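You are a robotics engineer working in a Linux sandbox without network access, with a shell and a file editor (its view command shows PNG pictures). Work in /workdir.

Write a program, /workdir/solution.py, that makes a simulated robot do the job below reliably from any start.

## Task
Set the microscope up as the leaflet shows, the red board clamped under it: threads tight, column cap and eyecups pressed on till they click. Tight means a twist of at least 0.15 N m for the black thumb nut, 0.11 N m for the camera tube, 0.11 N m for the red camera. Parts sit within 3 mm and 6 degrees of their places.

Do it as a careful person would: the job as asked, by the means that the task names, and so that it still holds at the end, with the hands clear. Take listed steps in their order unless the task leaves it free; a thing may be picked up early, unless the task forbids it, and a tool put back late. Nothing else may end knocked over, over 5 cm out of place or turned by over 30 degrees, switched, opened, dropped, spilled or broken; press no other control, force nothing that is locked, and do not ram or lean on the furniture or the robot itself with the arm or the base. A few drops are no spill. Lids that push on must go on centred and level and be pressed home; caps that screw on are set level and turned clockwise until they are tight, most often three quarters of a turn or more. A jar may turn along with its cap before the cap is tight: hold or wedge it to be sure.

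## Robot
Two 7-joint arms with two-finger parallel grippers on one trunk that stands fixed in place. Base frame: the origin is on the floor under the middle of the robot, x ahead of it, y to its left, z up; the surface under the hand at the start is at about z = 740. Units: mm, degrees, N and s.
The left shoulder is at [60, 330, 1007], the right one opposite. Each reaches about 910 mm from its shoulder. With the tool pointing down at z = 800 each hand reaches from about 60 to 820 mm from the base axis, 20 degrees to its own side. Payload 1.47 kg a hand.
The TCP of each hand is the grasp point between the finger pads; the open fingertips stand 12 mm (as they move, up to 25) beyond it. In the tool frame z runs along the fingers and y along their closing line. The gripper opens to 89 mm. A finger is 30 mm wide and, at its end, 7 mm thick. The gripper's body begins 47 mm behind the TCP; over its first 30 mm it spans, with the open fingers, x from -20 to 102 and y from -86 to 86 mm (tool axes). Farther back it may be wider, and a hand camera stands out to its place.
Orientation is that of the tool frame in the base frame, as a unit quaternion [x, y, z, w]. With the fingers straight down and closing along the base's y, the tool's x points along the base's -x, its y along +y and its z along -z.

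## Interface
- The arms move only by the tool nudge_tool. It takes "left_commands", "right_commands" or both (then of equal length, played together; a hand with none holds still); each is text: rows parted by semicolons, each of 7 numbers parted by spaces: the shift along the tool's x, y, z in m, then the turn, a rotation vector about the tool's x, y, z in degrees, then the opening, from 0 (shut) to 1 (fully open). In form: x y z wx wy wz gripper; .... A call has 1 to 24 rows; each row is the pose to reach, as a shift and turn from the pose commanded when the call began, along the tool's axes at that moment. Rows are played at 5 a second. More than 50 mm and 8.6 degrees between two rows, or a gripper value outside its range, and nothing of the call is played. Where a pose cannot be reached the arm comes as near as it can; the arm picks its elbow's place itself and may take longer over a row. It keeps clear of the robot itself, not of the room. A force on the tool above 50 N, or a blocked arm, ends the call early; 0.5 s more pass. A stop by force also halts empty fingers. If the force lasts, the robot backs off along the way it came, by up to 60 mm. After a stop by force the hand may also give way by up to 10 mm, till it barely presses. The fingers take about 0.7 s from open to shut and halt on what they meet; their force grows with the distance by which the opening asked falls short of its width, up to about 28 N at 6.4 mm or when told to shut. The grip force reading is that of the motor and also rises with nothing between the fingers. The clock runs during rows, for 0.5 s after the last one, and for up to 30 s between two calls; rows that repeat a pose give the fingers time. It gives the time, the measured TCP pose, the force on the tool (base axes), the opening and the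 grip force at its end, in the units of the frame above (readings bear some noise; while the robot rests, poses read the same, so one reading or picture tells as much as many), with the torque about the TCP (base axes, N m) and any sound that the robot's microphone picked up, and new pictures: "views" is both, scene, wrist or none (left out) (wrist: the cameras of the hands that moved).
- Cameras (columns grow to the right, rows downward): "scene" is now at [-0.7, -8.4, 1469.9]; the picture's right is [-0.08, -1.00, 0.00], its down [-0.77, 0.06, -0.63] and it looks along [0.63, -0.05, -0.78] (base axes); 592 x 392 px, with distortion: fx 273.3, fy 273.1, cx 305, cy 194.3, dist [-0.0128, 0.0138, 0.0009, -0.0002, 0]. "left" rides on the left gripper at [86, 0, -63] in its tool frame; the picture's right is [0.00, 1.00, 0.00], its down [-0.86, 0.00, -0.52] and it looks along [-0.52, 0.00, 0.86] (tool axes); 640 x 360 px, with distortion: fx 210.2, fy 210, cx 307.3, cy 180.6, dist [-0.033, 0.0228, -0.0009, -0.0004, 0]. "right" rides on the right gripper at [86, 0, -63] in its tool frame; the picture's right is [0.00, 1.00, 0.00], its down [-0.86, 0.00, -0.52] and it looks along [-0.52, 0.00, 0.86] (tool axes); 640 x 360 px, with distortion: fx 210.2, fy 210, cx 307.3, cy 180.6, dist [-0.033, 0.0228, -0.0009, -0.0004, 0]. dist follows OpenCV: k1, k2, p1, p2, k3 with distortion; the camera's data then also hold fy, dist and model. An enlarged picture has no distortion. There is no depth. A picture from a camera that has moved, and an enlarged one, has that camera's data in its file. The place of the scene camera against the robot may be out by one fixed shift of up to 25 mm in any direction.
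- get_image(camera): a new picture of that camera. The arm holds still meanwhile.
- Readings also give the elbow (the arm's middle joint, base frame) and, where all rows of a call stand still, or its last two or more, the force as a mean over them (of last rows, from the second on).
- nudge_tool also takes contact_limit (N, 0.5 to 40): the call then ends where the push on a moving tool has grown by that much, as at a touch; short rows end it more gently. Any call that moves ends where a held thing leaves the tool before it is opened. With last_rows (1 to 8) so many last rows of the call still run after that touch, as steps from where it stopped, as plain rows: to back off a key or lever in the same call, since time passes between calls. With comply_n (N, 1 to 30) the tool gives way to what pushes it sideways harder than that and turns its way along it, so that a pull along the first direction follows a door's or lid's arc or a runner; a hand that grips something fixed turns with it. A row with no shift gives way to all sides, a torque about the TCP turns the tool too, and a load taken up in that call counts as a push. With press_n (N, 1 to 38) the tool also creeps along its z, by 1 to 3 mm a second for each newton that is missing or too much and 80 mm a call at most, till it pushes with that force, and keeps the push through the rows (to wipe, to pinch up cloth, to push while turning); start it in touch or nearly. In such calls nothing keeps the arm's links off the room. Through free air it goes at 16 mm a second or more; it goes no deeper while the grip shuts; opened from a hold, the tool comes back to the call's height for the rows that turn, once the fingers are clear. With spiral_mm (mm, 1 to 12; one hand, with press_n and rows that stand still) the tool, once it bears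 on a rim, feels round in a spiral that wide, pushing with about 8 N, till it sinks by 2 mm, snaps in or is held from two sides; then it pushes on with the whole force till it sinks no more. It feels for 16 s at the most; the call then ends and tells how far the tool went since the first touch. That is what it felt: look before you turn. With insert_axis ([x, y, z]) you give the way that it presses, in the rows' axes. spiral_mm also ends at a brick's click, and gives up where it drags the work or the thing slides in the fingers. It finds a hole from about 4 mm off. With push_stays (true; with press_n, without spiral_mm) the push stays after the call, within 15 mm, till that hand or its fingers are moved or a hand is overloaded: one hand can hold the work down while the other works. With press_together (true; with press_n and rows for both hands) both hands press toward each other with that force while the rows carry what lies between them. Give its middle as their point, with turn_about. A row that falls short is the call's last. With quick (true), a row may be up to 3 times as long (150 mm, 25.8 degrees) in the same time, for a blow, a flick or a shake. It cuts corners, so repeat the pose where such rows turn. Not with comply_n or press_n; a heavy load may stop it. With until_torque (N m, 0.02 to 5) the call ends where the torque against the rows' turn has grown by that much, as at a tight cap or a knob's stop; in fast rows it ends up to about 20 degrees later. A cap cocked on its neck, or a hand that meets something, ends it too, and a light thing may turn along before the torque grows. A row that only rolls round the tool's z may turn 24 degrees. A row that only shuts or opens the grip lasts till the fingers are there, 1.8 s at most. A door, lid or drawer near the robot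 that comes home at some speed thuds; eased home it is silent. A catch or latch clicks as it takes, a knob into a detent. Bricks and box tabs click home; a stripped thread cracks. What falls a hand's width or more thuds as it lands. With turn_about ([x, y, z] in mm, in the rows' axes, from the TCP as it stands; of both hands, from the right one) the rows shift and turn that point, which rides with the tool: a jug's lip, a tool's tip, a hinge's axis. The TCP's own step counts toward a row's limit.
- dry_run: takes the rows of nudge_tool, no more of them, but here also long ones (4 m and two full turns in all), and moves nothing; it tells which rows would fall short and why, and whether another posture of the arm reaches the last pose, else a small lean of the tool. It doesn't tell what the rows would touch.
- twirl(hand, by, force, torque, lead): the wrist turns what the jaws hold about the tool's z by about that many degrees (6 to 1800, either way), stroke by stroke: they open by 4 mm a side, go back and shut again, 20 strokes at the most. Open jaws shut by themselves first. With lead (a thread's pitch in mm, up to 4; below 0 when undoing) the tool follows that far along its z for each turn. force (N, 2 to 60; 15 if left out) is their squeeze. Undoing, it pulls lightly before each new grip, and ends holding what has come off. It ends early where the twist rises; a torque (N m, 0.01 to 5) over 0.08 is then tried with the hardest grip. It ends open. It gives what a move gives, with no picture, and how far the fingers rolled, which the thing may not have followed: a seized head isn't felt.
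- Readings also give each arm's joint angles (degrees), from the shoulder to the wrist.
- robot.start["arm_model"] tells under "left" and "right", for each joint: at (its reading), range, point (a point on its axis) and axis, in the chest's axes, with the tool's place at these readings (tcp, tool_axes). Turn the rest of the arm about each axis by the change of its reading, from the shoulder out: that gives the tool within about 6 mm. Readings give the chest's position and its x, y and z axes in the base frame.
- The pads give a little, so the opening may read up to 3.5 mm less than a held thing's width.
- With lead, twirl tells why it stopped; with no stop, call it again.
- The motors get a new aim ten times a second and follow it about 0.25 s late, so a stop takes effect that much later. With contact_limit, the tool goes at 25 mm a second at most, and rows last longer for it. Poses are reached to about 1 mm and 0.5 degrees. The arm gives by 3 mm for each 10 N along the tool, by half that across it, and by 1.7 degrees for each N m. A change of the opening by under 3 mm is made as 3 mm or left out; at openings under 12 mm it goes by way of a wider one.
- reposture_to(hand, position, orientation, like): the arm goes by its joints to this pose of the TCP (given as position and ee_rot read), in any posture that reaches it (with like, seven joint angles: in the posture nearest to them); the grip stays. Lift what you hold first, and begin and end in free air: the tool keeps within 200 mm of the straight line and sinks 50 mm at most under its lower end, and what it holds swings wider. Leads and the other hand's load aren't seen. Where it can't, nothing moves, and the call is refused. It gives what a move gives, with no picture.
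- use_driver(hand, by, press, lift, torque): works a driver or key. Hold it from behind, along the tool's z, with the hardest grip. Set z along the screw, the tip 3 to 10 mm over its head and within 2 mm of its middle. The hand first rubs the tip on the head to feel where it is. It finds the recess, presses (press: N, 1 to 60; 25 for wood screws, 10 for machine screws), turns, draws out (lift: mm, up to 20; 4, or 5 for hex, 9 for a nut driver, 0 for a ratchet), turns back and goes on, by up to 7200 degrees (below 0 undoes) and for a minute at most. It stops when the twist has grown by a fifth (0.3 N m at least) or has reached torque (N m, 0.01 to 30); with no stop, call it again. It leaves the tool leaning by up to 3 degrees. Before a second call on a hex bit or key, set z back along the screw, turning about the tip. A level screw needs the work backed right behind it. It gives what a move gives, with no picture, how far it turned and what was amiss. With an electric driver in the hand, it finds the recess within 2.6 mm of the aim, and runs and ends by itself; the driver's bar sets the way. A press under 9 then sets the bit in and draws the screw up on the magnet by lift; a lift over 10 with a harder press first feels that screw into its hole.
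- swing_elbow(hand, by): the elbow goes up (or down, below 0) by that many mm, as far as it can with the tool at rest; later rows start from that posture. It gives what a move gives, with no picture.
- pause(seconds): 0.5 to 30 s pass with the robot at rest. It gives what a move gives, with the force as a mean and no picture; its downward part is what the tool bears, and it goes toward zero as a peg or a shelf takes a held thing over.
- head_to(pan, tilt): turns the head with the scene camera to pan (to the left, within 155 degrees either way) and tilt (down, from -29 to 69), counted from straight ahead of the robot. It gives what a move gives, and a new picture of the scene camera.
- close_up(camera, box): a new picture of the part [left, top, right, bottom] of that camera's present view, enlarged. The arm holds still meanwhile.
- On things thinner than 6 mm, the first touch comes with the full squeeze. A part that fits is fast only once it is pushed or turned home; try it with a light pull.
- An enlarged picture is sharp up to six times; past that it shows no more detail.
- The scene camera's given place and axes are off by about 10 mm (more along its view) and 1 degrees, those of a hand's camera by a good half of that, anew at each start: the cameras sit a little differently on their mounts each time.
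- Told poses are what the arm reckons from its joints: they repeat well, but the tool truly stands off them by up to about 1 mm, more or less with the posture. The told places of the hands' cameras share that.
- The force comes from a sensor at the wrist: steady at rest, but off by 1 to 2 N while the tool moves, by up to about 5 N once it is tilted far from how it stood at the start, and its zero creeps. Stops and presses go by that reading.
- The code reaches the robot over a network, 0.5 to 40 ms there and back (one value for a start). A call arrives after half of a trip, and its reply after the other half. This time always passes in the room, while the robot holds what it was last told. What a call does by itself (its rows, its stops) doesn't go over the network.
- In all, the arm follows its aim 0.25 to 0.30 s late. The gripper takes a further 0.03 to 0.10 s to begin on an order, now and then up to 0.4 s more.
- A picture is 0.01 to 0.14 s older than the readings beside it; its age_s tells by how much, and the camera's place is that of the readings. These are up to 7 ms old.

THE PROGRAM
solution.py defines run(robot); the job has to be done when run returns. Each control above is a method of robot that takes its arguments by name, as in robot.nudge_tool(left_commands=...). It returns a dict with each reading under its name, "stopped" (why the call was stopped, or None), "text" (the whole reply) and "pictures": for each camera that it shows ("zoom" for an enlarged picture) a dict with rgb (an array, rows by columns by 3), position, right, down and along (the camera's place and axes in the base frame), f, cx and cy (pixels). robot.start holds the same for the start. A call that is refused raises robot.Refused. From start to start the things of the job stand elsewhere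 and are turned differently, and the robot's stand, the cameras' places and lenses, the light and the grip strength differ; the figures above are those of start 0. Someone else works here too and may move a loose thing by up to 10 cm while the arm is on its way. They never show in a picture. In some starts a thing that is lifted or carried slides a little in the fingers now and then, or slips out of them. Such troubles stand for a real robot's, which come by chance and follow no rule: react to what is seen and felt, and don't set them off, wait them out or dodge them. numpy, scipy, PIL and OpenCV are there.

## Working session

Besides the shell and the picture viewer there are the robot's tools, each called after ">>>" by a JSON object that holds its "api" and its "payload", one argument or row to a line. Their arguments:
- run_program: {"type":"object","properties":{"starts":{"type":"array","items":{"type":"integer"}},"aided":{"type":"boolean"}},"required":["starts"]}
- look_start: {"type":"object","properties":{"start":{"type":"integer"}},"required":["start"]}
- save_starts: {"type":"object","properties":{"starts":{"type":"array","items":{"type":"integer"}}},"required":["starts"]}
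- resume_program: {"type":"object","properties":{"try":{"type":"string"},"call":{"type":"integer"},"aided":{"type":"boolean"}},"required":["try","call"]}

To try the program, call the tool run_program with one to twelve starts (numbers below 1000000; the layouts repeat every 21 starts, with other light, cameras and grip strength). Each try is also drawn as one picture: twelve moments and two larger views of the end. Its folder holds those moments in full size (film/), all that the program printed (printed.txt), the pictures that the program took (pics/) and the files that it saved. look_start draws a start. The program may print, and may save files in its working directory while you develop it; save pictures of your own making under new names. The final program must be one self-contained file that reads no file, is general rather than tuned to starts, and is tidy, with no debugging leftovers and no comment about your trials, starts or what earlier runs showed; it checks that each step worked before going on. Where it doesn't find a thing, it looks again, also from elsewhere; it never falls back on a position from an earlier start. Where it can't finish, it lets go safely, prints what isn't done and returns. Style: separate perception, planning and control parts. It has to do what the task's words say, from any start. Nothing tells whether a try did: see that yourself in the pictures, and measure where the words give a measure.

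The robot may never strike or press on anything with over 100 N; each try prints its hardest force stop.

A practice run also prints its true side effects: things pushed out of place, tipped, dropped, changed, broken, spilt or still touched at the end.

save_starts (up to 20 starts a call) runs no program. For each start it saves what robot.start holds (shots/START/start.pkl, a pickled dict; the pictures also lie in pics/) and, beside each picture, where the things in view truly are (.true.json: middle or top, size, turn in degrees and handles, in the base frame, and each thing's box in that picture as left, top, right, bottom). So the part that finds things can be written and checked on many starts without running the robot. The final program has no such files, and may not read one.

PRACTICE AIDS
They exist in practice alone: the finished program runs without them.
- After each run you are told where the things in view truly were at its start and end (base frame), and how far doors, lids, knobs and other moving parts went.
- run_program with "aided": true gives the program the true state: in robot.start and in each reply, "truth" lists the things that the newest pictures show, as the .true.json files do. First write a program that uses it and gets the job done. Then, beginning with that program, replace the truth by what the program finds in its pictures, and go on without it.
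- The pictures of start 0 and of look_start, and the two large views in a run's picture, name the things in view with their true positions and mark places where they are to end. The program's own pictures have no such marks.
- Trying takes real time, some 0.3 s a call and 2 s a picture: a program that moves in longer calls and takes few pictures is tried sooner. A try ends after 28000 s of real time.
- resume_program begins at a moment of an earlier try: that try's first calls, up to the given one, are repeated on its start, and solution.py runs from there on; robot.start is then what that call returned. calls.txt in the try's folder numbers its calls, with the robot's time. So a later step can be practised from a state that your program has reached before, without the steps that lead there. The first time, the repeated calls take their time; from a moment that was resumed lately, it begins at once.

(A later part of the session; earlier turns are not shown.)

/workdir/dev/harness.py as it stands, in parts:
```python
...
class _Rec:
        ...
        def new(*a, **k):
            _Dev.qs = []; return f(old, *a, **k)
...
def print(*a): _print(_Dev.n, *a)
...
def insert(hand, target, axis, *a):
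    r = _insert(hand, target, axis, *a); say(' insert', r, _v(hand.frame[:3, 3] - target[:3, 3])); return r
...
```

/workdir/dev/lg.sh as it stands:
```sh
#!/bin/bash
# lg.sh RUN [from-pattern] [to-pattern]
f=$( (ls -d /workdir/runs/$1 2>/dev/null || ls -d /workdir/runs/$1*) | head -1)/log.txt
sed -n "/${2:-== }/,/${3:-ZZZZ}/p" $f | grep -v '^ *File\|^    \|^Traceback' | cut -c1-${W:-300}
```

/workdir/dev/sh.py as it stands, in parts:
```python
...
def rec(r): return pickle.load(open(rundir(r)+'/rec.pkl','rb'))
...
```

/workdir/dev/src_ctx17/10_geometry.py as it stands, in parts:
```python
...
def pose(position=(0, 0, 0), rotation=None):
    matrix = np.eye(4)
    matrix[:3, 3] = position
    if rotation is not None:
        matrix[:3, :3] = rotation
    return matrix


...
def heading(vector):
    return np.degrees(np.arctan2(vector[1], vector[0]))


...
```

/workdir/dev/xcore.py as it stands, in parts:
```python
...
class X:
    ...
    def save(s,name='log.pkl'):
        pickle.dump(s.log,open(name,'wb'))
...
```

>>> {"api": "run_program", "payload": {
  "starts": [86,87,88,89,90,91,92,93,94,95,96,97]
}}

```text
start 86: the program ran to its end; ended at 1784 s after 937 calls; force stops 0; side effects: none; picture: runs/034_start86/film.png
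truly, at the start (base frame, mm): blue board holder middle [674.0, -278.0, 757.0], turned -94.0 degrees; red logic board middle [551.0, -235.0, 755.0], turned -86.0 degrees; toe clamp middle [556.0, -315.0, 757.0], turned -86.0 degrees; toe clamp middle [561.0, -382.0, 757.0], turned -86.0 degrees; height sleeve middle [778.0, 52.0, 795.0], turned -73.0 degrees; focus arm middle [805.0, 246.0, 778.0], turned -13.0 degrees; zoom body middle [565.0, 347.0, 794.0], turned 59.0 degrees; binocular head middle [461.0, 166.0, 791.0], turned 91.0 degrees; eyepiece middle [719.0, 421.0, 764.0], turned -67.0 degrees; eyepiece middle [486.0, 84.0, 764.0], turned -172.0 degrees; spot lamp middle [661.0, -416.0, 787.0], turned 69.0 degrees; spot lamp middle [833.0, -246.0, 787.0], turned -89.0 degrees; black thumb nut middle [508.0, -527.0, 746.0], turned 90.0 degrees; black thumb nut middle [477.0, -5.0, 746.0], turned -38.0 degrees; column cap middle [438.0, -294.0, 752.0], turned 0.0 degrees; rubber eyecup middle [452.0, -124.0, 747.0], turned -32.0 degrees
truly, at the end (base frame, mm): blue board holder middle [602.0, -40.0, 777.0], turned -90.0 degrees; red logic board middle [603.0, -40.0, 776.0], turned -91.0 degrees; toe clamp middle [602.0, 3.0, 780.0], turned 88.0 degrees; toe clamp middle [601.0, -83.0, 780.0], turned 92.0 degrees; height sleeve middle [699.0, -40.0, 825.0], turned 0.0 degrees; focus arm middle [645.0, -39.0, 909.0], turned -90.0 degrees; zoom body middle [609.0, -40.0, 915.0], turned -90.0 degrees; binocular head middle [588.0, -40.0, 993.0], turned -91.0 degrees; eyepiece middle [549.0, -8.0, 1033.0], turned 162.0 degrees; eyepiece middle [548.0, -70.0, 1033.0], turned -84.0 degrees; spot lamp middle [602.0, -123.0, 807.0], turned 90.0 degrees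; spot lamp middle [602.0, 44.0, 807.0], turned -90.0 degrees; black thumb nut middle [602.0, -84.0, 791.0], turned -167.0 degrees; black thumb nut middle [602.0, 4.0, 791.0], turned 10.0 degrees; column cap middle [699.0, -40.0, 953.0], turned -180.0 degrees; rubber eyecup middle [536.0, -8.0, 1055.0], turned -65.0 degrees
407 right nut: turned with 0.23 N m
453 left nut: turned with 0.19 N m
809 tube: turned with 0.18 N m
878 camera: turned with 0.19 N m
923 The microscope is set up.
937 calls 937 placed 19 real 3461s

start 87: the program ran to its end; ended at 1862 s after 925 calls; force stops 0; side effects: none; picture: runs/034_start87/film.png
truly, at the start (base frame, mm): blue board holder middle [664.0, -289.0, 757.0], turned 93.0 degrees; red logic board middle [543.0, -279.0, 755.0], turned -91.0 degrees; toe clamp middle [542.0, -359.0, 757.0], turned -91.0 degrees; toe clamp middle [541.0, -426.0, 757.0], turned -91.0 degrees; height sleeve middle [829.0, -50.0, 795.0], turned -96.0 degrees; focus arm middle [767.0, 360.0, 776.0], turned -154.0 degrees; zoom body middle [807.0, 111.0, 794.0], turned -121.0 degrees; binocular head middle [582.0, 142.0, 791.0], turned -90.0 degrees; eyepiece middle [527.0, 351.0, 764.0], turned 125.0 degrees; eyepiece middle [466.0, 31.0, 764.0], turned 20.0 degrees; spot lamp middle [625.0, -517.0, 787.0], turned 112.0 degrees; spot lamp middle [689.0, -449.0, 787.0], turned 176.0 degrees; black thumb nut middle [748.0, -421.0, 746.0], turned -15.0 degrees; black thumb nut middle [776.0, -151.0, 746.0], turned 100.0 degrees; column cap middle [489.0, -458.0, 754.0], turned -56.0 degrees; rubber eyecup middle [767.0, -275.0, 747.0], turned 138.0 degrees
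truly, at the end (base frame, mm): blue board holder middle [602.0, -89.0, 777.0], turned 90.0 degrees; red logic board middle [602.0, -89.0, 776.0], turned -90.0 degrees; toe clamp middle [601.0, -46.0, 780.0], turned -95.0 degrees; toe clamp middle [603.0, -132.0, 780.0], turned -95.0 degrees; height sleeve middle [699.0, -90.0, 825.0], turned -90.0 degrees; focus arm middle [645.0, -90.0, 909.0], turned -90.0 degrees; zoom body middle [610.0, -90.0, 915.0], turned -90.0 degrees; binocular head middle [588.0, -89.0, 993.0], turned -92.0 degrees; eyepiece middle [550.0, -57.0, 1033.0], turned 129.0 degrees; eyepiece middle [548.0, -119.0, 1033.0], turned 161.0 degrees; spot lamp middle [602.0, -174.0, 807.0], turned 90.0 degrees; spot lamp middle [602.0, -6.0, 807.0], turned -90.0 degrees; black thumb nut middle [602.0, -133.0, 791.0], turned 117.0 degrees; black thumb nut middle [602.0, -45.0, 791.0], turned 115.0 degrees; column cap middle [699.0, -90.0, 953.0], turned 0.0 degrees; rubber eyecup middle [535.0, -119.0, 1055.0], turned -79.0 degrees
377 right nut: turned with 0.23 N m
422 left nut: turned with 0.19 N m
783 tube: turned with 0.17 N m
857 camera: turned with 0.17 N m
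911 The microscope is set up.
925 calls 925 placed 19 real 3300s

start 88: the program ran to its end; ended at 1793 s after 913 calls; force stops 0; side effects: none; picture: runs/034_start88/film.png
truly, at the start (base frame, mm): blue board holder middle [829.0, -121.0, 757.0], turned 76.0 degrees; red logic board middle [552.0, -345.0, 755.0], turned -90.0 degrees; toe clamp middle [552.0, -425.0, 757.0], turned -90.0 degrees; toe clamp middle [552.0, -492.0, 757.0], turned -90.0 degrees; height sleeve middle [839.0, 51.0, 795.0], turned 84.0 degrees; focus arm middle [679.0, 296.0, 776.0], turned -70.0 degrees; zoom body middle [658.0, 96.0, 794.0], turned 144.0 degrees; binocular head middle [470.0, 234.0, 785.0], turned 5.0 degrees; eyepiece middle [530.0, 367.0, 764.0], turned -53.0 degrees; eyepiece middle [494.0, -143.0, 764.0], turned 101.0 degrees; spot lamp middle [630.0, -304.0, 787.0], turned -46.0 degrees; spot lamp middle [676.0, -464.0, 787.0], turned 81.0 degrees; black thumb nut middle [450.0, -648.0, 746.0], turned -46.0 degrees; black thumb nut middle [743.0, -295.0, 746.0], turned -150.0 degrees; column cap middle [744.0, -534.0, 748.0], turned 57.0 degrees; rubber eyecup middle [490.0, -513.0, 753.0], turned -69.0 degrees
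truly, at the end (base frame, mm): blue board holder middle [602.0, -140.0, 777.0], turned 90.0 degrees; red logic board middle [602.0, -139.0, 776.0], turned -90.0 degrees; toe clamp middle [602.0, -96.0, 780.0], turned 89.0 degrees; toe clamp middle [601.0, -183.0, 780.0], turned -89.0 degrees; height sleeve middle [699.0, -140.0, 825.0], turned 0.0 degrees; focus arm middle [645.0, -140.0, 909.0], turned -90.0 degrees; zoom body middle [609.0, -140.0, 915.0], turned -90.0 degrees; binocular head middle [588.0, -140.0, 993.0], turned -91.0 degrees; eyepiece middle [549.0, -108.0, 1033.0], turned -78.0 degrees; eyepiece middle [548.0, -170.0, 1033.0], turned -50.0 degrees; spot lamp middle [602.0, -56.0, 807.0], turned -90.0 degrees; spot lamp middle [602.0, -224.0, 807.0], turned 90.0 degrees; black thumb nut middle [602.0, -184.0, 791.0], turned 155.0 degrees; black thumb nut middle [602.0, -96.0, 791.0], turned 102.0 degrees; column cap middle [699.0, -140.0, 953.0], turned 90.0 degrees; rubber eyecup middle [535.0, -170.0, 1055.0], turned -30.0 degrees
385 right nut: turned with 0.27 N m
431 left nut: turned with 0.18 N m
784 tube: turned with 0.17 N m
852 camera: turned with 0.17 N m
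899 The microscope is set up.
913 calls 913 placed 19 real 3200s

start 89: the program ran to its end; ended at 1886 s after 946 calls; force stops 0; side effects: none; picture: runs/034_start89/film.png
truly, at the start (base frame, mm): blue board holder middle [725.0, -346.0, 757.0], turned 0.0 degrees; red logic board middle [552.0, -145.0, 755.0], turned -90.0 degrees; toe clamp middle [552.0, -225.0, 757.0], turned -90.0 degrees; toe clamp middle [552.0, -292.0, 757.0], turned -90.0 degrees; height sleeve middle [892.0, 304.0, 795.0], turned -135.0 degrees; focus arm middle [825.0, 484.0, 776.0], turned -122.0 degrees; zoom body middle [708.0, 327.0, 794.0], turned 105.0 degrees; binocular head middle [538.0, 270.0, 791.0], turned -18.0 degrees; eyepiece middle [411.0, 343.0, 764.0], turned 30.0 degrees; eyepiece middle [448.0, 455.0, 764.0], turned -108.0 degrees; spot lamp middle [664.0, -179.0, 787.0], turned 174.0 degrees; spot lamp middle [726.0, -268.0, 787.0], turned 81.0 degrees; black thumb nut middle [442.0, -358.0, 750.0], turned 27.0 degrees; black thumb nut middle [844.0, -24.0, 746.0], turned -34.0 degrees; column cap middle [416.0, -309.0, 748.0], turned 176.0 degrees; rubber eyecup middle [438.0, -19.0, 747.0], turned 168.0 degrees
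truly, at the end (base frame, mm): blue board holder middle [602.0, 60.0, 777.0], turned 90.0 degrees; red logic board middle [603.0, 61.0, 776.0], turned -91.0 degrees; toe clamp middle [603.0, 103.0, 780.0], turned 90.0 degrees; toe clamp middle [602.0, 17.0, 780.0], turned 89.0 degrees; height sleeve middle [699.0, 60.0, 825.0], turned -180.0 degrees; focus arm middle [645.0, 60.0, 909.0], turned -90.0 degrees; zoom body middle [610.0, 60.0, 915.0], turned -91.0 degrees; binocular head middle [588.0, 61.0, 993.0], turned -92.0 degrees; eyepiece middle [548.0, 31.0, 1033.0], turned 40.0 degrees; eyepiece middle [550.0, 93.0, 1033.0], turned -45.0 degrees; spot lamp middle [602.0, 144.0, 807.0], turned -90.0 degrees; spot lamp middle [603.0, -23.0, 807.0], turned 90.0 degrees; black thumb nut middle [602.0, 16.0, 791.0], turned 178.0 degrees; black thumb nut middle [603.0, 104.0, 791.0], turned 155.0 degrees; column cap middle [699.0, 60.0, 953.0], turned 0.0 degrees; rubber eyecup middle [537.0, 93.0, 1055.0], turned 6.0 degrees
399 right nut: turned with 0.19 N m
446 left nut: turned with 0.19 N m
813 tube: turned with 0.18 N m
883 camera: turned with 0.20 N m
932 The microscope is set up.
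946 calls 946 placed 19 real 3508s

start 90: the program ran to its end; ended at 1873 s after 918 calls; force stops 0; side effects: none; picture: runs/034_start90/film.png
truly, at the start (base frame, mm): blue board holder middle [645.0, -261.0, 757.0], turned -92.0 degrees; red logic board middle [526.0, -242.0, 755.0], turned -87.0 degrees; toe clamp middle [531.0, -321.0, 757.0], turned -87.0 degrees; toe clamp middle [534.0, -388.0, 757.0], turned -87.0 degrees; height sleeve middle [705.0, 124.0, 795.0], turned -29.0 degrees; focus arm middle [733.0, 351.0, 776.0], turned -152.0 degrees; zoom body middle [460.0, 64.0, 794.0], turned -73.0 degrees; binocular head middle [553.0, 186.0, 791.0], turned -92.0 degrees; eyepiece middle [490.0, 324.0, 764.0], turned -8.0 degrees; eyepiece middle [438.0, 312.0, 764.0], turned 139.0 degrees; spot lamp middle [778.0, -176.0, 787.0], turned 89.0 degrees; spot lamp middle [810.0, -8.0, 787.0], turned 74.0 degrees; black thumb nut middle [467.0, -148.0, 746.0], turned -95.0 degrees; black thumb nut middle [525.0, -468.0, 752.0], turned -103.0 degrees; column cap middle [673.0, -373.0, 748.0], turned 82.0 degrees; rubber eyecup middle [491.0, -71.0, 747.0], turned -46.0 degrees
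truly, at the end (base frame, mm): blue board holder middle [601.0, -40.0, 777.0], turned -90.0 degrees; red logic board middle [602.0, -40.0, 776.0], turned -90.0 degrees; toe clamp middle [601.0, 3.0, 780.0], turned 90.0 degrees; toe clamp middle [601.0, -83.0, 780.0], turned -89.0 degrees; height sleeve middle [699.0, -40.0, 825.0], turned -90.0 degrees; focus arm middle [645.0, -40.0, 909.0], turned -90.0 degrees; zoom body middle [609.0, -40.0, 915.0], turned -89.0 degrees; binocular head middle [588.0, -40.0, 993.0], turned -90.0 degrees; eyepiece middle [548.0, -10.0, 1033.0], turned 18.0 degrees; eyepiece middle [548.0, -72.0, 1033.0], turned -130.0 degrees; spot lamp middle [602.0, -123.0, 807.0], turned 90.0 degrees; spot lamp middle [602.0, 44.0, 807.0], turned -90.0 degrees; black thumb nut middle [601.0, 4.0, 791.0], turned 23.0 degrees; black thumb nut middle [601.0, -84.0, 791.0], turned 75.0 degrees; column cap middle [699.0, -40.0, 953.0], turned -180.0 degrees; rubber eyecup middle [535.0, -10.0, 1055.0], turned 177.0 degrees
359 right nut: turned with 0.27 N m
391 left nut: turned with 0.23 N m
454 tube: the fingers did not get hold of it
772 tube: turned with 0.45 N m
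860 camera: turned with 0.18 N m
904 The microscope is set up.
918 calls 918 placed 19 real 3061s

start 91: the program ran to its end; ended at 2069 s after 1045 calls; force stops 0; side effects: none; picture: runs/034_start91/film.png
truly, at the start (base frame, mm): blue board holder middle [838.0, 36.0, 757.0], turned -46.0 degrees; red logic board middle [545.0, -255.0, 755.0], turned -90.0 degrees; toe clamp middle [545.0, -335.0, 757.0], turned -90.0 degrees; toe clamp middle [544.0, -402.0, 757.0], turned -90.0 degrees; height sleeve middle [707.0, 126.0, 795.0], turned 168.0 degrees; focus arm middle [742.0, 398.0, 774.0], turned -65.0 degrees; zoom body middle [658.0, 237.0, 794.0], turned 44.0 degrees; binocular head middle [474.0, 301.0, 776.0], turned 169.0 degrees; eyepiece middle [558.0, 266.0, 764.0], turned -91.0 degrees; eyepiece middle [462.0, -56.0, 764.0], turned 123.0 degrees; spot lamp middle [798.0, -69.0, 787.0], turned -20.0 degrees; spot lamp middle [709.0, -422.0, 787.0], turned 22.0 degrees; black thumb nut middle [649.0, -402.0, 746.0], turned -46.0 degrees; black thumb nut middle [521.0, -582.0, 746.0], turned 150.0 degrees; column cap middle [631.0, -560.0, 748.0], turned -164.0 degrees; rubber eyecup middle [646.0, -250.0, 747.0], turned -105.0 degrees
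truly, at the end (base frame, mm): blue board holder middle [602.0, -40.0, 777.0], turned 90.0 degrees; red logic board middle [602.0, -39.0, 776.0], turned -90.0 degrees; toe clamp middle [603.0, 4.0, 780.0], turned 88.0 degrees; toe clamp middle [602.0, -83.0, 780.0], turned -92.0 degrees; height sleeve middle [699.0, -39.0, 825.0], turned 180.0 degrees; focus arm middle [645.0, -40.0, 909.0], turned -90.0 degrees; zoom body middle [609.0, -40.0, 915.0], turned -90.0 degrees; binocular head middle [588.0, -40.0, 993.0], turned -91.0 degrees; eyepiece middle [549.0, -8.0, 1033.0], turned 102.0 degrees; eyepiece middle [548.0, -70.0, 1033.0], turned -86.0 degrees; spot lamp middle [602.0, 44.0, 807.0], turned -90.0 degrees; spot lamp middle [602.0, -123.0, 807.0], turned 90.0 degrees; black thumb nut middle [602.0, 4.0, 791.0], turned -117.0 degrees; black thumb nut middle [602.0, -84.0, 791.0], turned -26.0 degrees; column cap middle [699.0, -40.0, 953.0], turned -90.0 degrees; rubber eyecup middle [536.0, -8.0, 1055.0], turned 126.0 degrees
379 right nut: turned with 0.23 N m
415 left nut: turned with 0.23 N m
600 left eyepiece: it slipped out of the fingers
643 left eyepiece: it slipped out of the fingers
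811 tube: it slipped out of the fingers
910 tube: turned with 0.18 N m
978 camera: turned with 0.18 N m
1031 The microscope is set up.
1045 calls 1045 placed 19 real 3749s

start 92: the program ran to its end; ended at 2063 s after 1024 calls; force stops 0; side effects: none; picture: runs/034_start92/film.png
truly, at the start (base frame, mm): blue board holder middle [682.0, -283.0, 757.0], turned 106.0 degrees; red logic board middle [563.0, -238.0, 755.0], turned -93.0 degrees; toe clamp middle [560.0, -318.0, 757.0], turned -93.0 degrees; toe clamp middle [556.0, -385.0, 757.0], turned -93.0 degrees; height sleeve middle [646.0, 176.0, 795.0], turned -30.0 degrees; focus arm middle [551.0, 363.0, 776.0], turned 85.0 degrees; zoom body middle [878.0, 27.0, 794.0], turned -51.0 degrees; binocular head middle [819.0, 166.0, 785.0], turned 118.0 degrees; eyepiece middle [492.0, 57.0, 764.0], turned -36.0 degrees; eyepiece middle [447.0, 279.0, 764.0], turned 157.0 degrees; spot lamp middle [783.0, -325.0, 787.0], turned 37.0 degrees; spot lamp middle [793.0, -232.0, 787.0], turned 18.0 degrees; black thumb nut middle [498.0, 0.0, 746.0], turned 97.0 degrees; black thumb nut middle [490.0, -401.0, 752.0], turned -105.0 degrees; column cap middle [766.0, -430.0, 748.0], turned 0.0 degrees; rubber eyecup middle [434.0, -140.0, 747.0], turned -4.0 degrees
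truly, at the end (base frame, mm): blue board holder middle [602.0, -40.0, 777.0], turned 90.0 degrees; red logic board middle [603.0, -39.0, 776.0], turned -91.0 degrees; toe clamp middle [603.0, 4.0, 780.0], turned 91.0 degrees; toe clamp middle [602.0, -84.0, 780.0], turned 87.0 degrees; height sleeve middle [699.0, -40.0, 825.0], turned 89.0 degrees; focus arm middle [645.0, -40.0, 909.0], turned -90.0 degrees; zoom body middle [609.0, -40.0, 915.0], turned -90.0 degrees; binocular head middle [588.0, -40.0, 993.0], turned -92.0 degrees; eyepiece middle [548.0, -70.0, 1033.0], turned 142.0 degrees; eyepiece middle [549.0, -8.0, 1033.0], turned -79.0 degrees; spot lamp middle [602.0, -124.0, 807.0], turned 90.0 degrees; spot lamp middle [602.0, 43.0, 807.0], turned -90.0 degrees; black thumb nut middle [602.0, 4.0, 791.0], turned 94.0 degrees; black thumb nut middle [602.0, -84.0, 791.0], turned 39.0 degrees; column cap middle [699.0, -40.0, 953.0], turned 0.0 degrees; rubber eyecup middle [537.0, -7.0, 1055.0], turned 4.0 degrees
247 right nut: it slipped out of the fingers
413 right nut: turned with 0.23 N m
460 left nut: turned with 0.23 N m
473 sleeve: it slipped out of the fingers
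892 tube: turned with 0.19 N m
962 camera: turned with 0.20 N m
1010 The microscope is set up.
1024 calls 1024 placed 19 real 3427s

start 93: the program ran to its end; ended at 1935 s after 974 calls; force stops 0; side effects: none; picture: runs/034_start93/film.png
truly, at the start (base frame, mm): blue board holder middle [674.0, -164.0, 757.0], turned -96.0 degrees; red logic board middle [568.0, -135.0, 755.0], turned -93.0 degrees; toe clamp middle [564.0, -215.0, 757.0], turned -93.0 degrees; toe clamp middle [560.0, -282.0, 757.0], turned -93.0 degrees; height sleeve middle [482.0, 142.0, 795.0], turned 39.0 degrees; focus arm middle [750.0, 493.0, 777.0], turned -74.0 degrees; zoom body middle [873.0, 117.0, 794.0], turned -62.0 degrees; binocular head middle [766.0, 269.0, 785.0], turned 145.0 degrees; eyepiece middle [638.0, 314.0, 764.0], turned -17.0 degrees; eyepiece middle [505.0, 428.0, 764.0], turned -155.0 degrees; spot lamp middle [825.0, -56.0, 787.0], turned -114.0 degrees; spot lamp middle [759.0, -120.0, 787.0], turned -138.0 degrees; black thumb nut middle [669.0, -316.0, 746.0], turned 92.0 degrees; black thumb nut middle [714.0, -281.0, 746.0], turned -86.0 degrees; column cap middle [449.0, -109.0, 752.0], turned 143.0 degrees; rubber eyecup middle [513.0, -440.0, 747.0], turned -84.0 degrees
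truly, at the end (base frame, mm): blue board holder middle [602.0, 60.0, 777.0], turned -90.0 degrees; red logic board middle [602.0, 60.0, 776.0], turned -90.0 degrees; toe clamp middle [602.0, 104.0, 780.0], turned 90.0 degrees; toe clamp middle [601.0, 17.0, 780.0], turned 90.0 degrees; height sleeve middle [699.0, 61.0, 825.0], turned -180.0 degrees; focus arm middle [645.0, 60.0, 909.0], turned -90.0 degrees; zoom body middle [609.0, 60.0, 915.0], turned -90.0 degrees; binocular head middle [587.0, 60.0, 993.0], turned -91.0 degrees; eyepiece middle [547.0, 30.0, 1033.0], turned -18.0 degrees; eyepiece middle [548.0, 92.0, 1033.0], turned -50.0 degrees; spot lamp middle [602.0, -24.0, 807.0], turned 90.0 degrees; spot lamp middle [602.0, 144.0, 807.0], turned -90.0 degrees; black thumb nut middle [602.0, 16.0, 791.0], turned -141.0 degrees; black thumb nut middle [602.0, 104.0, 791.0], turned -123.0 degrees; column cap middle [699.0, 60.0, 953.0], turned -180.0 degrees; rubber eyecup middle [534.0, 30.0, 1055.0], turned 159.0 degrees
378 right nut: turned with 0.24 N m
424 left nut: turned with 0.23 N m
844 tube: turned with 0.20 N m
912 camera: turned with 0.19 N m
960 The microscope is set up.
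974 calls 974 placed 19 real 3277s

start 94: the program ran to its end; ended at 1821 s after 917 calls; force stops 0; side effects: none; picture: runs/034_start94/film.png
truly, at the start (base frame, mm): blue board holder middle [656.0, -285.0, 757.0], turned -86.0 degrees; red logic board middle [570.0, -239.0, 755.0], turned -96.0 degrees; toe clamp middle [563.0, -319.0, 757.0], turned -96.0 degrees; toe clamp middle [556.0, -385.0, 757.0], turned -96.0 degrees; height sleeve middle [762.0, 152.0, 795.0], turned 176.0 degrees; focus arm middle [747.0, 350.0, 777.0], turned -102.0 degrees; zoom body middle [699.0, 232.0, 794.0], turned -5.0 degrees; binocular head middle [451.0, 44.0, 785.0], turned -91.0 degrees; eyepiece middle [702.0, 445.0, 764.0], turned 175.0 degrees; eyepiece middle [895.0, 171.0, 764.0], turned -164.0 degrees; spot lamp middle [731.0, -211.0, 787.0], turned 59.0 degrees; spot lamp middle [817.0, -143.0, 787.0], turned 122.0 degrees; black thumb nut middle [504.0, -540.0, 746.0], turned 101.0 degrees; black thumb nut middle [658.0, -450.0, 746.0], turned -7.0 degrees; column cap middle [473.0, -188.0, 752.0], turned -147.0 degrees; rubber eyecup middle [687.0, -533.0, 747.0], turned -16.0 degrees
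truly, at the end (base frame, mm): blue board holder middle [602.0, -40.0, 777.0], turned -90.0 degrees; red logic board middle [602.0, -39.0, 776.0], turned -91.0 degrees; toe clamp middle [602.0, 4.0, 780.0], turned 89.0 degrees; toe clamp middle [601.0, -83.0, 780.0], turned 93.0 degrees; height sleeve middle [699.0, -40.0, 825.0], turned 180.0 degrees; focus arm middle [645.0, -40.0, 909.0], turned -90.0 degrees; zoom body middle [610.0, -40.0, 915.0], turned -91.0 degrees; binocular head middle [588.0, -39.0, 993.0], turned -91.0 degrees; eyepiece middle [550.0, -8.0, 1033.0], turned -84.0 degrees; eyepiece middle [548.0, -70.0, 1033.0], turned 53.0 degrees; spot lamp middle [602.0, -123.0, 807.0], turned 90.0 degrees; spot lamp middle [602.0, 43.0, 807.0], turned -90.0 degrees; black thumb nut middle [602.0, -83.0, 791.0], turned -120.0 degrees; black thumb nut middle [602.0, 4.0, 791.0], turned -56.0 degrees; column cap middle [699.0, -40.0, 953.0], turned -90.0 degrees; rubber eyecup middle [536.0, -69.0, 1055.0], turned 129.0 degrees
400 right nut: turned with 0.20 N m
443 left nut: turned with 0.23 N m
791 tube: turned with 0.18 N m
858 camera: turned with 0.17 N m
903 The microscope is set up.
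917 calls 917 placed 19 real 3200s

start 95: the program ran to its end; ended at 1721 s after 881 calls; force stops 0; side effects: none; picture: runs/034_start95/film.png
truly, at the start (base frame, mm): blue board holder middle [763.0, -206.0, 757.0], turned -103.0 degrees; red logic board middle [552.0, -145.0, 755.0], turned -90.0 degrees; toe clamp middle [552.0, -225.0, 757.0], turned -90.0 degrees; toe clamp middle [552.0, -292.0, 757.0], turned -90.0 degrees; height sleeve middle [890.0, 215.0, 795.0], turned 94.0 degrees; focus arm middle [782.0, 400.0, 775.0], turned -135.0 degrees; zoom body middle [496.0, 443.0, 794.0], turned 165.0 degrees; binocular head middle [524.0, 320.0, 791.0], turned 171.0 degrees; eyepiece middle [503.0, 181.0, 764.0], turned -21.0 degrees; eyepiece middle [461.0, 102.0, 764.0], turned -6.0 degrees; spot lamp middle [603.0, -433.0, 787.0], turned 157.0 degrees; spot lamp middle [838.0, 34.0, 787.0], turned -178.0 degrees; black thumb nut middle [433.0, -237.0, 746.0], turned -130.0 degrees; black thumb nut middle [437.0, -21.0, 746.0], turned -96.0 degrees; column cap middle [482.0, -167.0, 754.0], turned -2.0 degrees; rubber eyecup middle [645.0, -256.0, 747.0], turned 18.0 degrees
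truly, at the end (base frame, mm): blue board holder middle [602.0, 60.0, 777.0], turned -90.0 degrees; red logic board middle [602.0, 60.0, 776.0], turned -90.0 degrees; toe clamp middle [602.0, 103.0, 780.0], turned 88.0 degrees; toe clamp middle [603.0, 17.0, 780.0], turned 87.0 degrees; height sleeve middle [699.0, 61.0, 825.0], turned 90.0 degrees; focus arm middle [645.0, 60.0, 909.0], turned -90.0 degrees; zoom body middle [609.0, 61.0, 915.0], turned -91.0 degrees; binocular head middle [588.0, 61.0, 993.0], turned -92.0 degrees; eyepiece middle [549.0, 94.0, 1033.0], turned 128.0 degrees; eyepiece middle [547.0, 32.0, 1033.0], turned -28.0 degrees; spot lamp middle [602.0, -23.0, 807.0], turned 90.0 degrees; spot lamp middle [602.0, 144.0, 807.0], turned -90.0 degrees; black thumb nut middle [602.0, 16.0, 791.0], turned -17.0 degrees; black thumb nut middle [602.0, 104.0, 791.0], turned -56.0 degrees; column cap middle [699.0, 60.0, 953.0], turned 90.0 degrees; rubber eyecup middle [534.0, 32.0, 1055.0], turned 45.0 degrees
374 right nut: turned with 0.25 N m
407 left nut: turned with 0.42 N m
749 tube: turned with 0.17 N m
820 camera: turned with 0.19 N m
867 The microscope is set up.
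881 calls 881 placed 19 real 3056s

start 96: the program ran to its end; ended at 1929 s after 947 calls; force stops 0; side effects: none; picture: runs/034_start96/film.png
truly, at the start (base frame, mm): blue board holder middle [662.0, -189.0, 757.0], turned -76.0 degrees; red logic board middle [555.0, -181.0, 755.0], turned -87.0 degrees; toe clamp middle [559.0, -261.0, 757.0], turned -87.0 degrees; toe clamp middle [562.0, -328.0, 757.0], turned -87.0 degrees; height sleeve middle [846.0, 168.0, 795.0], turned -171.0 degrees; focus arm middle [713.0, 530.0, 779.0], turned -152.0 degrees; zoom body middle [829.0, 62.0, 794.0], turned 169.0 degrees; binocular head middle [685.0, 306.0, 785.0], turned -19.0 degrees; eyepiece middle [513.0, 427.0, 764.0], turned 126.0 degrees; eyepiece middle [486.0, 73.0, 764.0], turned -67.0 degrees; spot lamp middle [795.0, -173.0, 787.0], turned 119.0 degrees; spot lamp middle [662.0, -468.0, 787.0], turned -159.0 degrees; black thumb nut middle [744.0, -217.0, 746.0], turned -90.0 degrees; black thumb nut middle [456.0, 137.0, 746.0], turned -18.0 degrees; column cap middle [489.0, -428.0, 753.0], turned -66.0 degrees; rubber eyecup middle [450.0, -43.0, 747.0], turned 91.0 degrees
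truly, at the end (base frame, mm): blue board holder middle [602.0, 60.0, 777.0], turned -90.0 degrees; red logic board middle [602.0, 60.0, 776.0], turned -90.0 degrees; toe clamp middle [602.0, 104.0, 780.0], turned 89.0 degrees; toe clamp middle [602.0, 17.0, 780.0], turned 90.0 degrees; height sleeve middle [699.0, 60.0, 825.0], turned -180.0 degrees; focus arm middle [645.0, 60.0, 909.0], turned -90.0 degrees; zoom body middle [609.0, 61.0, 915.0], turned -91.0 degrees; binocular head middle [588.0, 61.0, 993.0], turned -91.0 degrees; eyepiece middle [549.0, 93.0, 1033.0], turned -101.0 degrees; eyepiece middle [548.0, 31.0, 1033.0], turned 99.0 degrees; spot lamp middle [602.0, 144.0, 807.0], turned -90.0 degrees; spot lamp middle [602.0, -23.0, 807.0], turned 90.0 degrees; black thumb nut middle [602.0, 16.0, 791.0], turned -115.0 degrees; black thumb nut middle [602.0, 104.0, 791.0], turned -122.0 degrees; column cap middle [699.0, 60.0, 953.0], turned -180.0 degrees; rubber eyecup middle [537.0, 93.0, 1055.0], turned -119.0 degrees
378 right nut: turned with 0.24 N m
412 left nut: turned with 0.23 N m
531 cap: it has slid too far in the fingers
815 tube: turned with 0.17 N m
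887 camera: turned with 0.19 N m
933 The microscope is set up.
947 calls 947 placed 19 real 3392s

start 97: the program ran to its end; ended at 2217 s after 1095 calls; force stops 0; side effects: none; picture: runs/034_start97/film.png
truly, at the start (base frame, mm): blue board holder middle [641.0, -151.0, 757.0], turned -89.0 degrees; red logic board middle [544.0, -178.0, 755.0], turned -93.0 degrees; toe clamp middle [541.0, -258.0, 757.0], turned -93.0 degrees; toe clamp middle [538.0, -324.0, 757.0], turned -93.0 degrees; height sleeve middle [894.0, 216.0, 795.0], turned -171.0 degrees; focus arm middle [701.0, 485.0, 780.0], turned -76.0 degrees; zoom body middle [666.0, 340.0, 794.0], turned 174.0 degrees; binocular head middle [462.0, 84.0, 785.0], turned 100.0 degrees; eyepiece middle [494.0, 481.0, 764.0], turned 106.0 degrees; eyepiece middle [437.0, 485.0, 764.0], turned -10.0 degrees; spot lamp middle [738.0, -179.0, 787.0], turned 118.0 degrees; spot lamp middle [659.0, -393.0, 787.0], turned 158.0 degrees; black thumb nut middle [427.0, -324.0, 750.0], turned -27.0 degrees; black thumb nut middle [811.0, -44.0, 746.0], turned -78.0 degrees; column cap middle [507.0, -429.0, 752.0], turned 72.0 degrees; rubber eyecup middle [774.0, -266.0, 747.0], turned 87.0 degrees
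truly, at the end (base frame, mm): blue board holder middle [601.0, 60.0, 777.0], turned 90.0 degrees; red logic board middle [602.0, 60.0, 776.0], turned -90.0 degrees; toe clamp middle [601.0, 103.0, 780.0], turned 90.0 degrees; toe clamp middle [601.0, 17.0, 780.0], turned 90.0 degrees; height sleeve middle [699.0, 61.0, 825.0], turned 179.0 degrees; focus arm middle [645.0, 61.0, 909.0], turned -90.0 degrees; zoom body middle [609.0, 60.0, 915.0], turned -90.0 degrees; binocular head middle [588.0, 60.0, 993.0], turned -91.0 degrees; eyepiece middle [548.0, 30.0, 1033.0], turned -176.0 degrees; eyepiece middle [549.0, 92.0, 1033.0], turned 16.0 degrees; spot lamp middle [602.0, 144.0, 807.0], turned -90.0 degrees; spot lamp middle [602.0, -23.0, 807.0], turned 90.0 degrees; black thumb nut middle [601.0, 16.0, 791.0], turned 1.0 degrees; black thumb nut middle [601.0, 104.0, 791.0], turned -63.0 degrees; column cap middle [699.0, 60.0, 953.0], turned 180.0 degrees; rubber eyecup middle [536.0, 92.0, 1055.0], turned -148.0 degrees
432 right nut: turned with 0.19 N m
462 left nut: turned with 0.25 N m
564 cap: it has slid too far in the fingers
611 cap: it has slid too far in the fingers
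691 zoom: the fingers did not get hold of it
949 tube: turned with 0.18 N m
1018 camera: turned with 0.19 N m
1081 The microscope is set up.
1095 calls 1095 placed 19 real 3581s
```

```bash
cd /workdir/dev; python3 - <<'E'
from PIL import Image, ImageDraw
ims=[]
for s in range(86,98):
    try: im=Image.open('/workdir/runs/034_start%d/end.png'%s).convert('RGB').rotate(180)
    except Exception as e: print(s,e); continue
    im=im.resize((int(im.width*150/im.height),150)); ImageDraw.Draw(im).text((2,2),str(s),fill=(255,255,0)); ims.append(im)
W=max(i.width for i in ims); M=Image.new('RGB',(3*W,150*4))
for k,i in enumerate(ims): M.paste(i,(k%3*W,k//3*150))
M.save('/tmp/m.png'); print(M.size)
E
grep -h "screw" ../runs/034_start90/log.txt ../runs/034_start95/log.txt | cut -c1-420
```

```text
(1608, 600)
 screw 0.077 idle (-0.01 -0.00) calls 131-231 strokes 24 angle 6 went (-0.9 0.5 -6.6) twists 0 0 0 2 3 3 2 1 2 -1 -3 -2 0 -2 2 0 -2 -0 -2 3 0 2 -2 2 -2 -6 5 9 8 F (-2 1 3) (-2 0 0) (0 -1 0) (-1 -1 1) (0 -0 0)
 screw 0.269 idle (-0.00 -0.00) calls 251-359 strokes 24 angle 33 went (1.0 0.3 -7.1) twists 0 0 0 2 0 2 1 0 0 -1 -1 2 -1 0 0 0 -2 2 -3 -1 -1 2 -3 2 2 6 -6 12 10 10 16 20 19 22 27 22 27 F (-1 0 4) (-1 0 -0) (-1 0 1) (-0 -0 -0) (0 1 -0)
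 screw 0.232 idle (0.01 0.01) calls 370-391 strokes 1 angle 42 went (-0.1 -0.0 -2.1) twists 0 0 0 9 13 11 11 11 8 9 16 14 17 18 21 23 23 F (-1 0 0) (-1 0 0)
 screw 0.454 idle (0.02 0.06) calls 726-772 strokes 7 angle 24 went (-0.9 1.3 -6.2) twists 0 0 0 7 1 -0 1 1 2 2 2 6 4 6 9 54 3 6 5 6 3 13 45 87 F (-3 -2 1) (-3 -4 0) (0 -1 2) (-0 -3 1) (-3 -1 2)
 screw 0.177 idle (0.02 0.04) calls 789-860 strokes 16 angle 61 went (-0.9 -1.1 -6.6) twists 0 0 0 2 2 3 4 0 1 2 1 -2 3 -0 4 1 2 -1 -17 14 19 18 F (-1 -1 4) (0 -2 1) (-0 -1 0) (-1 0 0) (-0 -0 -0)
 screw 0.086 idle (0.01 0.01) calls 130-229 strokes 24 angle 3 went (-0.5 -0.1 -7.0) twists 0 0 0 -2 -2 -1 -2 -0 2 -2 -0 0 0 1 1 -1 -2 -0 -2 -1 1 -3 -2 -1 2 -3 9 10 F (0 0 0) (1 0 -0) (0 -0 0) (-1 0 -0) (1 0 0)
 screw 0.251 idle (-0.00 -0.01) calls 248-374 strokes 24 angle 84 went (-0.1 0.3 -7.2) twists 2 -0 1 2 -1 -2 -1 -2 1 3 -0 1 0 -3 -2 3 2 3 4 1 -4 9 11 9 9 13 12 11 14 15 19 18 18 20 26 21 20 20 19 17 22 17 21 15 12 15 17 21 27 25 F (-1 0 3) (0 0 0) (-0 1 0) (-1 0 0) (-1 -0 2)
 screw 0.417 idle (0.03 0.03) calls 385-407 strokes 1 angle 48 went (0.1 0.2 -1.4) twists 0 0 0 10 9 13 13 9 12 7 12 13 20 11 16 16 19 42 45 F (-0 0 1) (-0 0 1)
 screw 0.172 idle (0.01 0.03) calls 699-749 strokes 11 angle 89 went (-0.7 -0.5 -4.3) twists 0 0 0 -2 -1 -2 2 -1 -1 -1 -2 1 -0 -14 6 14 17 19 F (-1 0 2) (-1 1 0) (0 1 0) (-1 1 0) (-0 0 -0)
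 screw 0.191 idle (0.06 0.03) calls 768-820 strokes 12 angle 3 went (-1.4 -0.2 -4.3) twists 0 0 0 6 -2 -5 0 3 2 2 2 4 1 19 20 F (-1 1 6) (-1 -1 3) (-1 -1 2) (1 0 1) (1 0 2)
```

View /tmp/m.png

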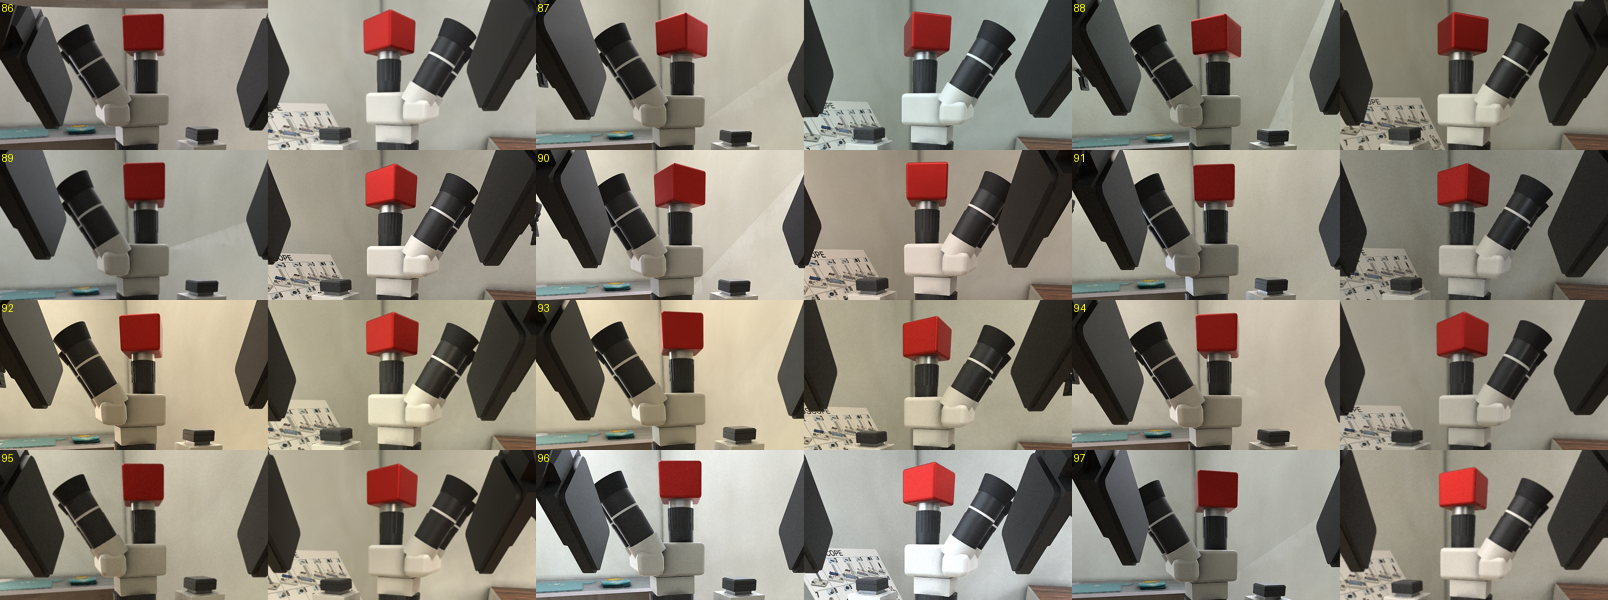

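```bash
cd /workdir/dev; W=200 ./lg.sh 034_start90 "== tube" "== camera" | grep -v repos | tail -32; cat > /tmp/a1.py <<'E'
import sys; sys.path.insert(0,'/workdir/dev')
from p4 import *
R=rec(sys.argv[1])
for i in range(int(sys.argv[2]),int(sys.argv[3])):
    n,a,r=R['replies'][i]
    if n!='nudge_tool': continue
    h='left' if 'left_commands' in a else 'right'
    f=pose(r[h+'_position'],Rotation.from_quat(r[h+'_ee_rot']).as_matrix())
    print(i+1,a[h+'_commands'].count(';')+1,np.round(f[:3,3],1),'yaw %.0f'%heading(f[:3,0]),np.round(r[h+'_wrist_force'],0),np.round(r[h+'_ft_torque'],2),r[h+'_grip_width'],(r['stopped'] or '')[:40], r['text'].partition('heard:')[2][:20])
E
python3 /tmp/a1.py 034_start90 722 774
```

```text
== tube  call 709  real 2075s
 plan 13.5s tube right w29 g27/2.4 (640,-230,754 l61 r75 o43)>(617,-39,1010 l28 r-3 o36)
  #710 t1456 nudge r5 p(421.2 -446.7 979.5) F(0.4 0.2 -0.1) T(-0.02 0.05 0.03) w88.9 g0  
  #711 t1459 nudge r5 p(542.3 -415.3 901.3) F(0.3 0.2 -0.3) T(0.02 0.03 0.05) w88.9 g0  
  #712 t1460 nudge r4 p(640.3 -388.5 836.6) F(0.8 0.3 -0.8) T(0.09 0.05 0.11) w88.9 g0  
  #713 t1461 swing r1 p(640.6 -387.8 837.1) F(0.5 0.1 -0.4) T(0.05 0.03 0.07) w88.9 g0 {'by': 80} 
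 refit tube True (638.6 -253.7 754.4) tilt 90.0 d (-1.4 -2.6 -0.0) a0.9 q(0.62 0.56) shot 168
  #715 t1463 nudge r3 p(636.7 -323.4 801.3) F(0.6 0.3 -0.6) T(0.07 0.04 0.09) w42.9 g0  
 refit tube True (639.0 -253.5 754.4) tilt 90.0 d (0.4 0.1 0.0) a0.2 q(0.59 0.55) shot 169
  #717 t1465 nudge r1 p(638.7 -298.2 787.3) F(0.6 -0.1 -0.3) T(0.04 0.04 0.09) w42.9 g0  
  #718 t1468 nudge r12 p(640.0 -266.1 770.4) F(0.6 -0.1 -0.2) T(0.04 0.03 0.09) w42.9 g0 {'contact_limit': 6} 
  #719 t1469 nudge r1 p(639.5 -266.0 770.1) F(0.8 0.3 -0.5) T(0.05 0.04 0.11) w29.2 g28  
  #720 t1471 nudge r8 p(639.2 -266.7 810.5) F(0.4 0.1 -1.0) T(0.04 0.03 0.07) w29.2 g28 {'contact_limit': 18} 
  #721 t1477 nudge r24 p(611.7 -98.1 1079.4) F(0.6 -0.4 -0.6) T(0.04 0.07 0.05) w29.2 g28  
  #722 t1480 nudge r8 p(603.2 -46.7 1075.8) F(0.4 -0.4 -0.8) T(0.05 0.04 0.06) w29.2 g28  
 held True (-0.9 -0.0 -0.0 0.0 1.3 -0.0) q(0.78) shot 170
 stand True base (603.1 -40.1 739.4 0.3 -0.2 0.1) q(0.44) shot 172
 placed head (0.1 0.2 0.2 0.1 -0.3 0.3) q(0.46) shot 173
  #725 t1482 nudge r5 p(601.5 -46.3 1056.2) F(0.4 -0.1 -0.7) T(0.02 0.05 0.04) w29.2 g28 {'contact_limit': 8} 
  #726 t1485 nudge r14 p(602.1 -47.1 1048.5) F(-0.1 -1.1 -1.1) T(-0.01 0.03 0.02) w29.2 g28 {'contact_limit': 5} stopped in row 10 (right hand): TOUCH
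 lower left 4.3
 insert True (0.1 -0.4 4.3)
 screw 0.454 idle (0.02 0.06) calls 726-772 strokes 7 angle 24 went (-0.9 1.3 -6.2) twists 0 0 0 7 1 -0 1 1 2 2 2 6 4 6 9 54 3 6 5 6 3 13 45 87 F (-3 -2 1) (-3 -4 0) (0 -1 2) (-0 -3 1) (-3 -1 2)
  #773 t1559 nudge r1 p(598.1 -41.1 1043.9) F(-1.4 -2.4 3.5) T(0.19 0.18 0.25) w36.3 g0  
  #774 t1561 nudge r5 p(568.4 -44.0 1093.8) F(0.2 -0.3 -0.3) T(0.03 -0.01 0.03) w36.3 g0  
  #775 t1566 nudge r16 p(300.2 -478.9 1060.6) F(0.0 -0.1 0.4) T(0.02 -0.01 0.01) w36.3 g0  
== camera  call 776  real 2437s
725 5 [ 601.5  -46.3 1056.2] yaw -148 [ 0. -0. -1.] [0.02 0.05 0.04] 29.2  
726 14 [ 602.1  -47.1 1048.5] yaw -148 [-0. -1. -1.] [-0.01  0.03  0.02] 29.2 stopped in row 10 (right hand): the forc 
727 3 [ 602.1  -47.2 1048.6] yaw -148 [ 0. -1. -0.] [-0.01  0.03  0.02] 29.2  
728 3 [ 602.   -46.8 1047.2] yaw -148 [ 0. -2. -1.] [-0.03  0.05  0.02] 29.2  
729 3 [ 602.4  -46.6 1046.3] yaw -148 [-1. -2. -0.] [-0.02  0.19  0.05] 29.2  
730 23 [ 607.7  -24.7 1045.5] yaw 121 [-3. -3.  0.] [-0.07  0.2  -0.04] 29.2  
731 1 [ 607.6  -24.9 1045.5] yaw 121 [ 0. -0. -0.] [ 0.02 -0.02  0.01] 35.9  
732 11 [ 601.5  -45.5 1046. ] yaw -148 [ 1.  0. -0.] [-0.01  0.09  0.03] 35.9  
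733 1 [ 603.2  -46.9 1045.8] yaw -148 [ 0. -0.  0.] [0.02 0.05 0.05] 29.2  
734 11 [ 607.4  -26.3 1045.8] yaw 121 [-2. -4.  0.] [-0.06  0.17  0.02] 29.2  
735 1 [ 608.1  -24.3 1045.5] yaw 121 [-0. -0.  0.] [ 0.04 -0.02  0.04] 35.9  
736 11 [ 602.3  -47.6 1045.3] yaw -148 [ 0. -0.  0.] [0.01 0.02 0.02] 35.9  
737 1 [ 602.2  -47.3 1045.5] yaw -148 [0. 0. 0.] [-0.01  0.02  0.03] 29.2  
738 11 [ 607.1  -25.8 1045.2] yaw 121 [-2. -3.  0.] [ 0.01  0.14 -0.01] 29.2  
739 1 [ 608.1  -24.8 1045.3] yaw 121 [ 0. -0.  0.] [0.01 0.   0.01] 35.9  
740 11 [ 602.6  -47.3 1045.2] yaw -148 [ 0. -0. -0.] [0.04 0.03 0.04] 35.9  
741 1 [ 602.6  -47.2 1045.3] yaw -148 [ 0. -0.  0.] [0.02 0.02 0.04] 29.2  
742 11 [ 607.3  -25.6 1045.1] yaw 121 [-2. -2.  1.] [ 0.01  0.15 -0.02] 29.2  
743 1 [ 607.3  -24.9 1044.7] yaw 121 [-0. -0.  0.] [ 0.04 -0.02  0.04] 35.9  
744 11 [ 602.3  -47.4 1045. ] yaw -148 [ 0. -0.  0.] [0.02 0.03 0.03] 35.9  
745 1 [ 602.2  -47.2 1045.2] yaw -148 [0. 0. 0.] [0.   0.02 0.03] 29.2  
746 11 [ 607.3  -26.  1044.8] yaw 121 [ 1. -1.  2.] [-0.19  0.03  0.04] 29.2  
747 1 [ 607.3  -25.1 1043.3] yaw 121 [-0.  0.  0.] [0.02 0.   0.02] 35.9  
748 11 [ 601.6  -46.1 1044.7] yaw -148 [-0.  1. -0.] [-0.07 -0.05 -0.04] 35.9  
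749 1 [ 602.1  -47.6 1044.3] yaw -148 [ 0. -1.  0.] [0.02 0.04 0.04] 29.2  
750 11 [ 607.   -25.7 1044. ] yaw 121 [-1. -2.  0.] [0.03 0.06 0.01] 29.2  
751 1 [ 607.   -24.5 1043.7] yaw 121 [-0. -0.  0.] [ 0.03 -0.05  0.04] 35.9  
752 11 [ 601.9  -48.2 1043.7] yaw -148 [ 0. -0.  0.] [0.   0.05 0.03] 35.9  
753 1 [ 601.8  -47.9 1043.8] yaw -148 [0. 0. 0.] [0.   0.04 0.05] 29.2  
754 11 [ 599.4  -39.9 1044.4] yaw -177 [-1. -2.  2.] [0.15 0.06 0.02] 29.2 stopped in row 6 (right hand): the torqu 
755 1 [ 598.9  -39.  1044.2] yaw -179 [-1. -0.  3.] [0.23 0.14 0.04] 29.2  
756 1 [ 599.1  -38.3 1044.2] yaw 177 [-1.  0.  3.] [0.24 0.03 0.05] 29.2  
757 1 [ 599.1  -37.8 1044.1] yaw 174 [-1. -0.  4.] [0.21 0.07 0.08] 29.2  
758 1 [ 599.2  -36.6 1044. ] yaw 172 [-1. -0.  3.] [0.24 0.07 0.06] 29.2  
759 1 [ 599.3  -35.6 1044. ] yaw 168 [-0. -1.  3.] [0.26 0.09 0.08] 29.2  
760 6 [ 605.9  -25.9 1043.9] yaw 124 [-1. -1.  1.] [0.21 0.08 0.11] 29.2 stopped in row 6 (right hand): the torqu 
761 1 [ 605.9  -24.5 1044.2] yaw 122 [-3. -1.  2.] [0.3  0.31 0.52] 29.2  
762 1 [ 606.3  -26.  1045.2] yaw 121 [-2. -1.  4.] [0.15 0.15 0.15] 35.9  
763 11 [ 600.6  -47.4 1041.8] yaw -148 [ 0. -0.  0.] [0.02 0.02 0.03] 35.9  
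764 1 [ 600.8  -47.6 1042. ] yaw -148 [ 1. -1.  1.] [0.07 0.04 0.03] 29.6  
765 1 [ 600.6  -46.9 1041.9] yaw -151 [ 0. -1. -0.] [ 0.04 -0.01  0.03] 29.6  
766 1 [ 600.   -45.9 1041.9] yaw -154 [-1. -2.  0.] [0.07 0.14 0.06] 29.6  
767 1 [ 599.8  -45.3 1042. ] yaw -157 [-1. -2. -0.] [0.02 0.08 0.04] 29.6  
768 1 [ 599.1  -44.5 1042. ] yaw -160 [-1. -2. -0.] [0.03 0.1  0.05] 29.6  
769 1 [ 599.   -43.5 1042. ] yaw -163 [-0. -2. -0.] [0.02 0.06 0.02] 29.6  
770 1 [ 598.9  -42.7 1042.2] yaw -166 [-1. -2. -0.] [0.07 0.11 0.12] 29.6  
771 1 [ 598.6  -41.3 1042.7] yaw -168 [-1. -2.  1.] [0.08 0.25 0.45] 29.6  
772 1 [ 598.3  -39.9 1042.9] yaw -171 [-0. -2.  3.] [0.15 0.43 0.86] 29.6  
773 1 [ 598.1  -41.1 1043.9] yaw -172 [-1. -2.  4.] [0.19 0.18 0.25] 36.3  
774 5 [ 568.4  -44.  1093.8] yaw -172 [ 0. -0. -0.] [ 0.03 -0.01  0.03] 36.3  
```

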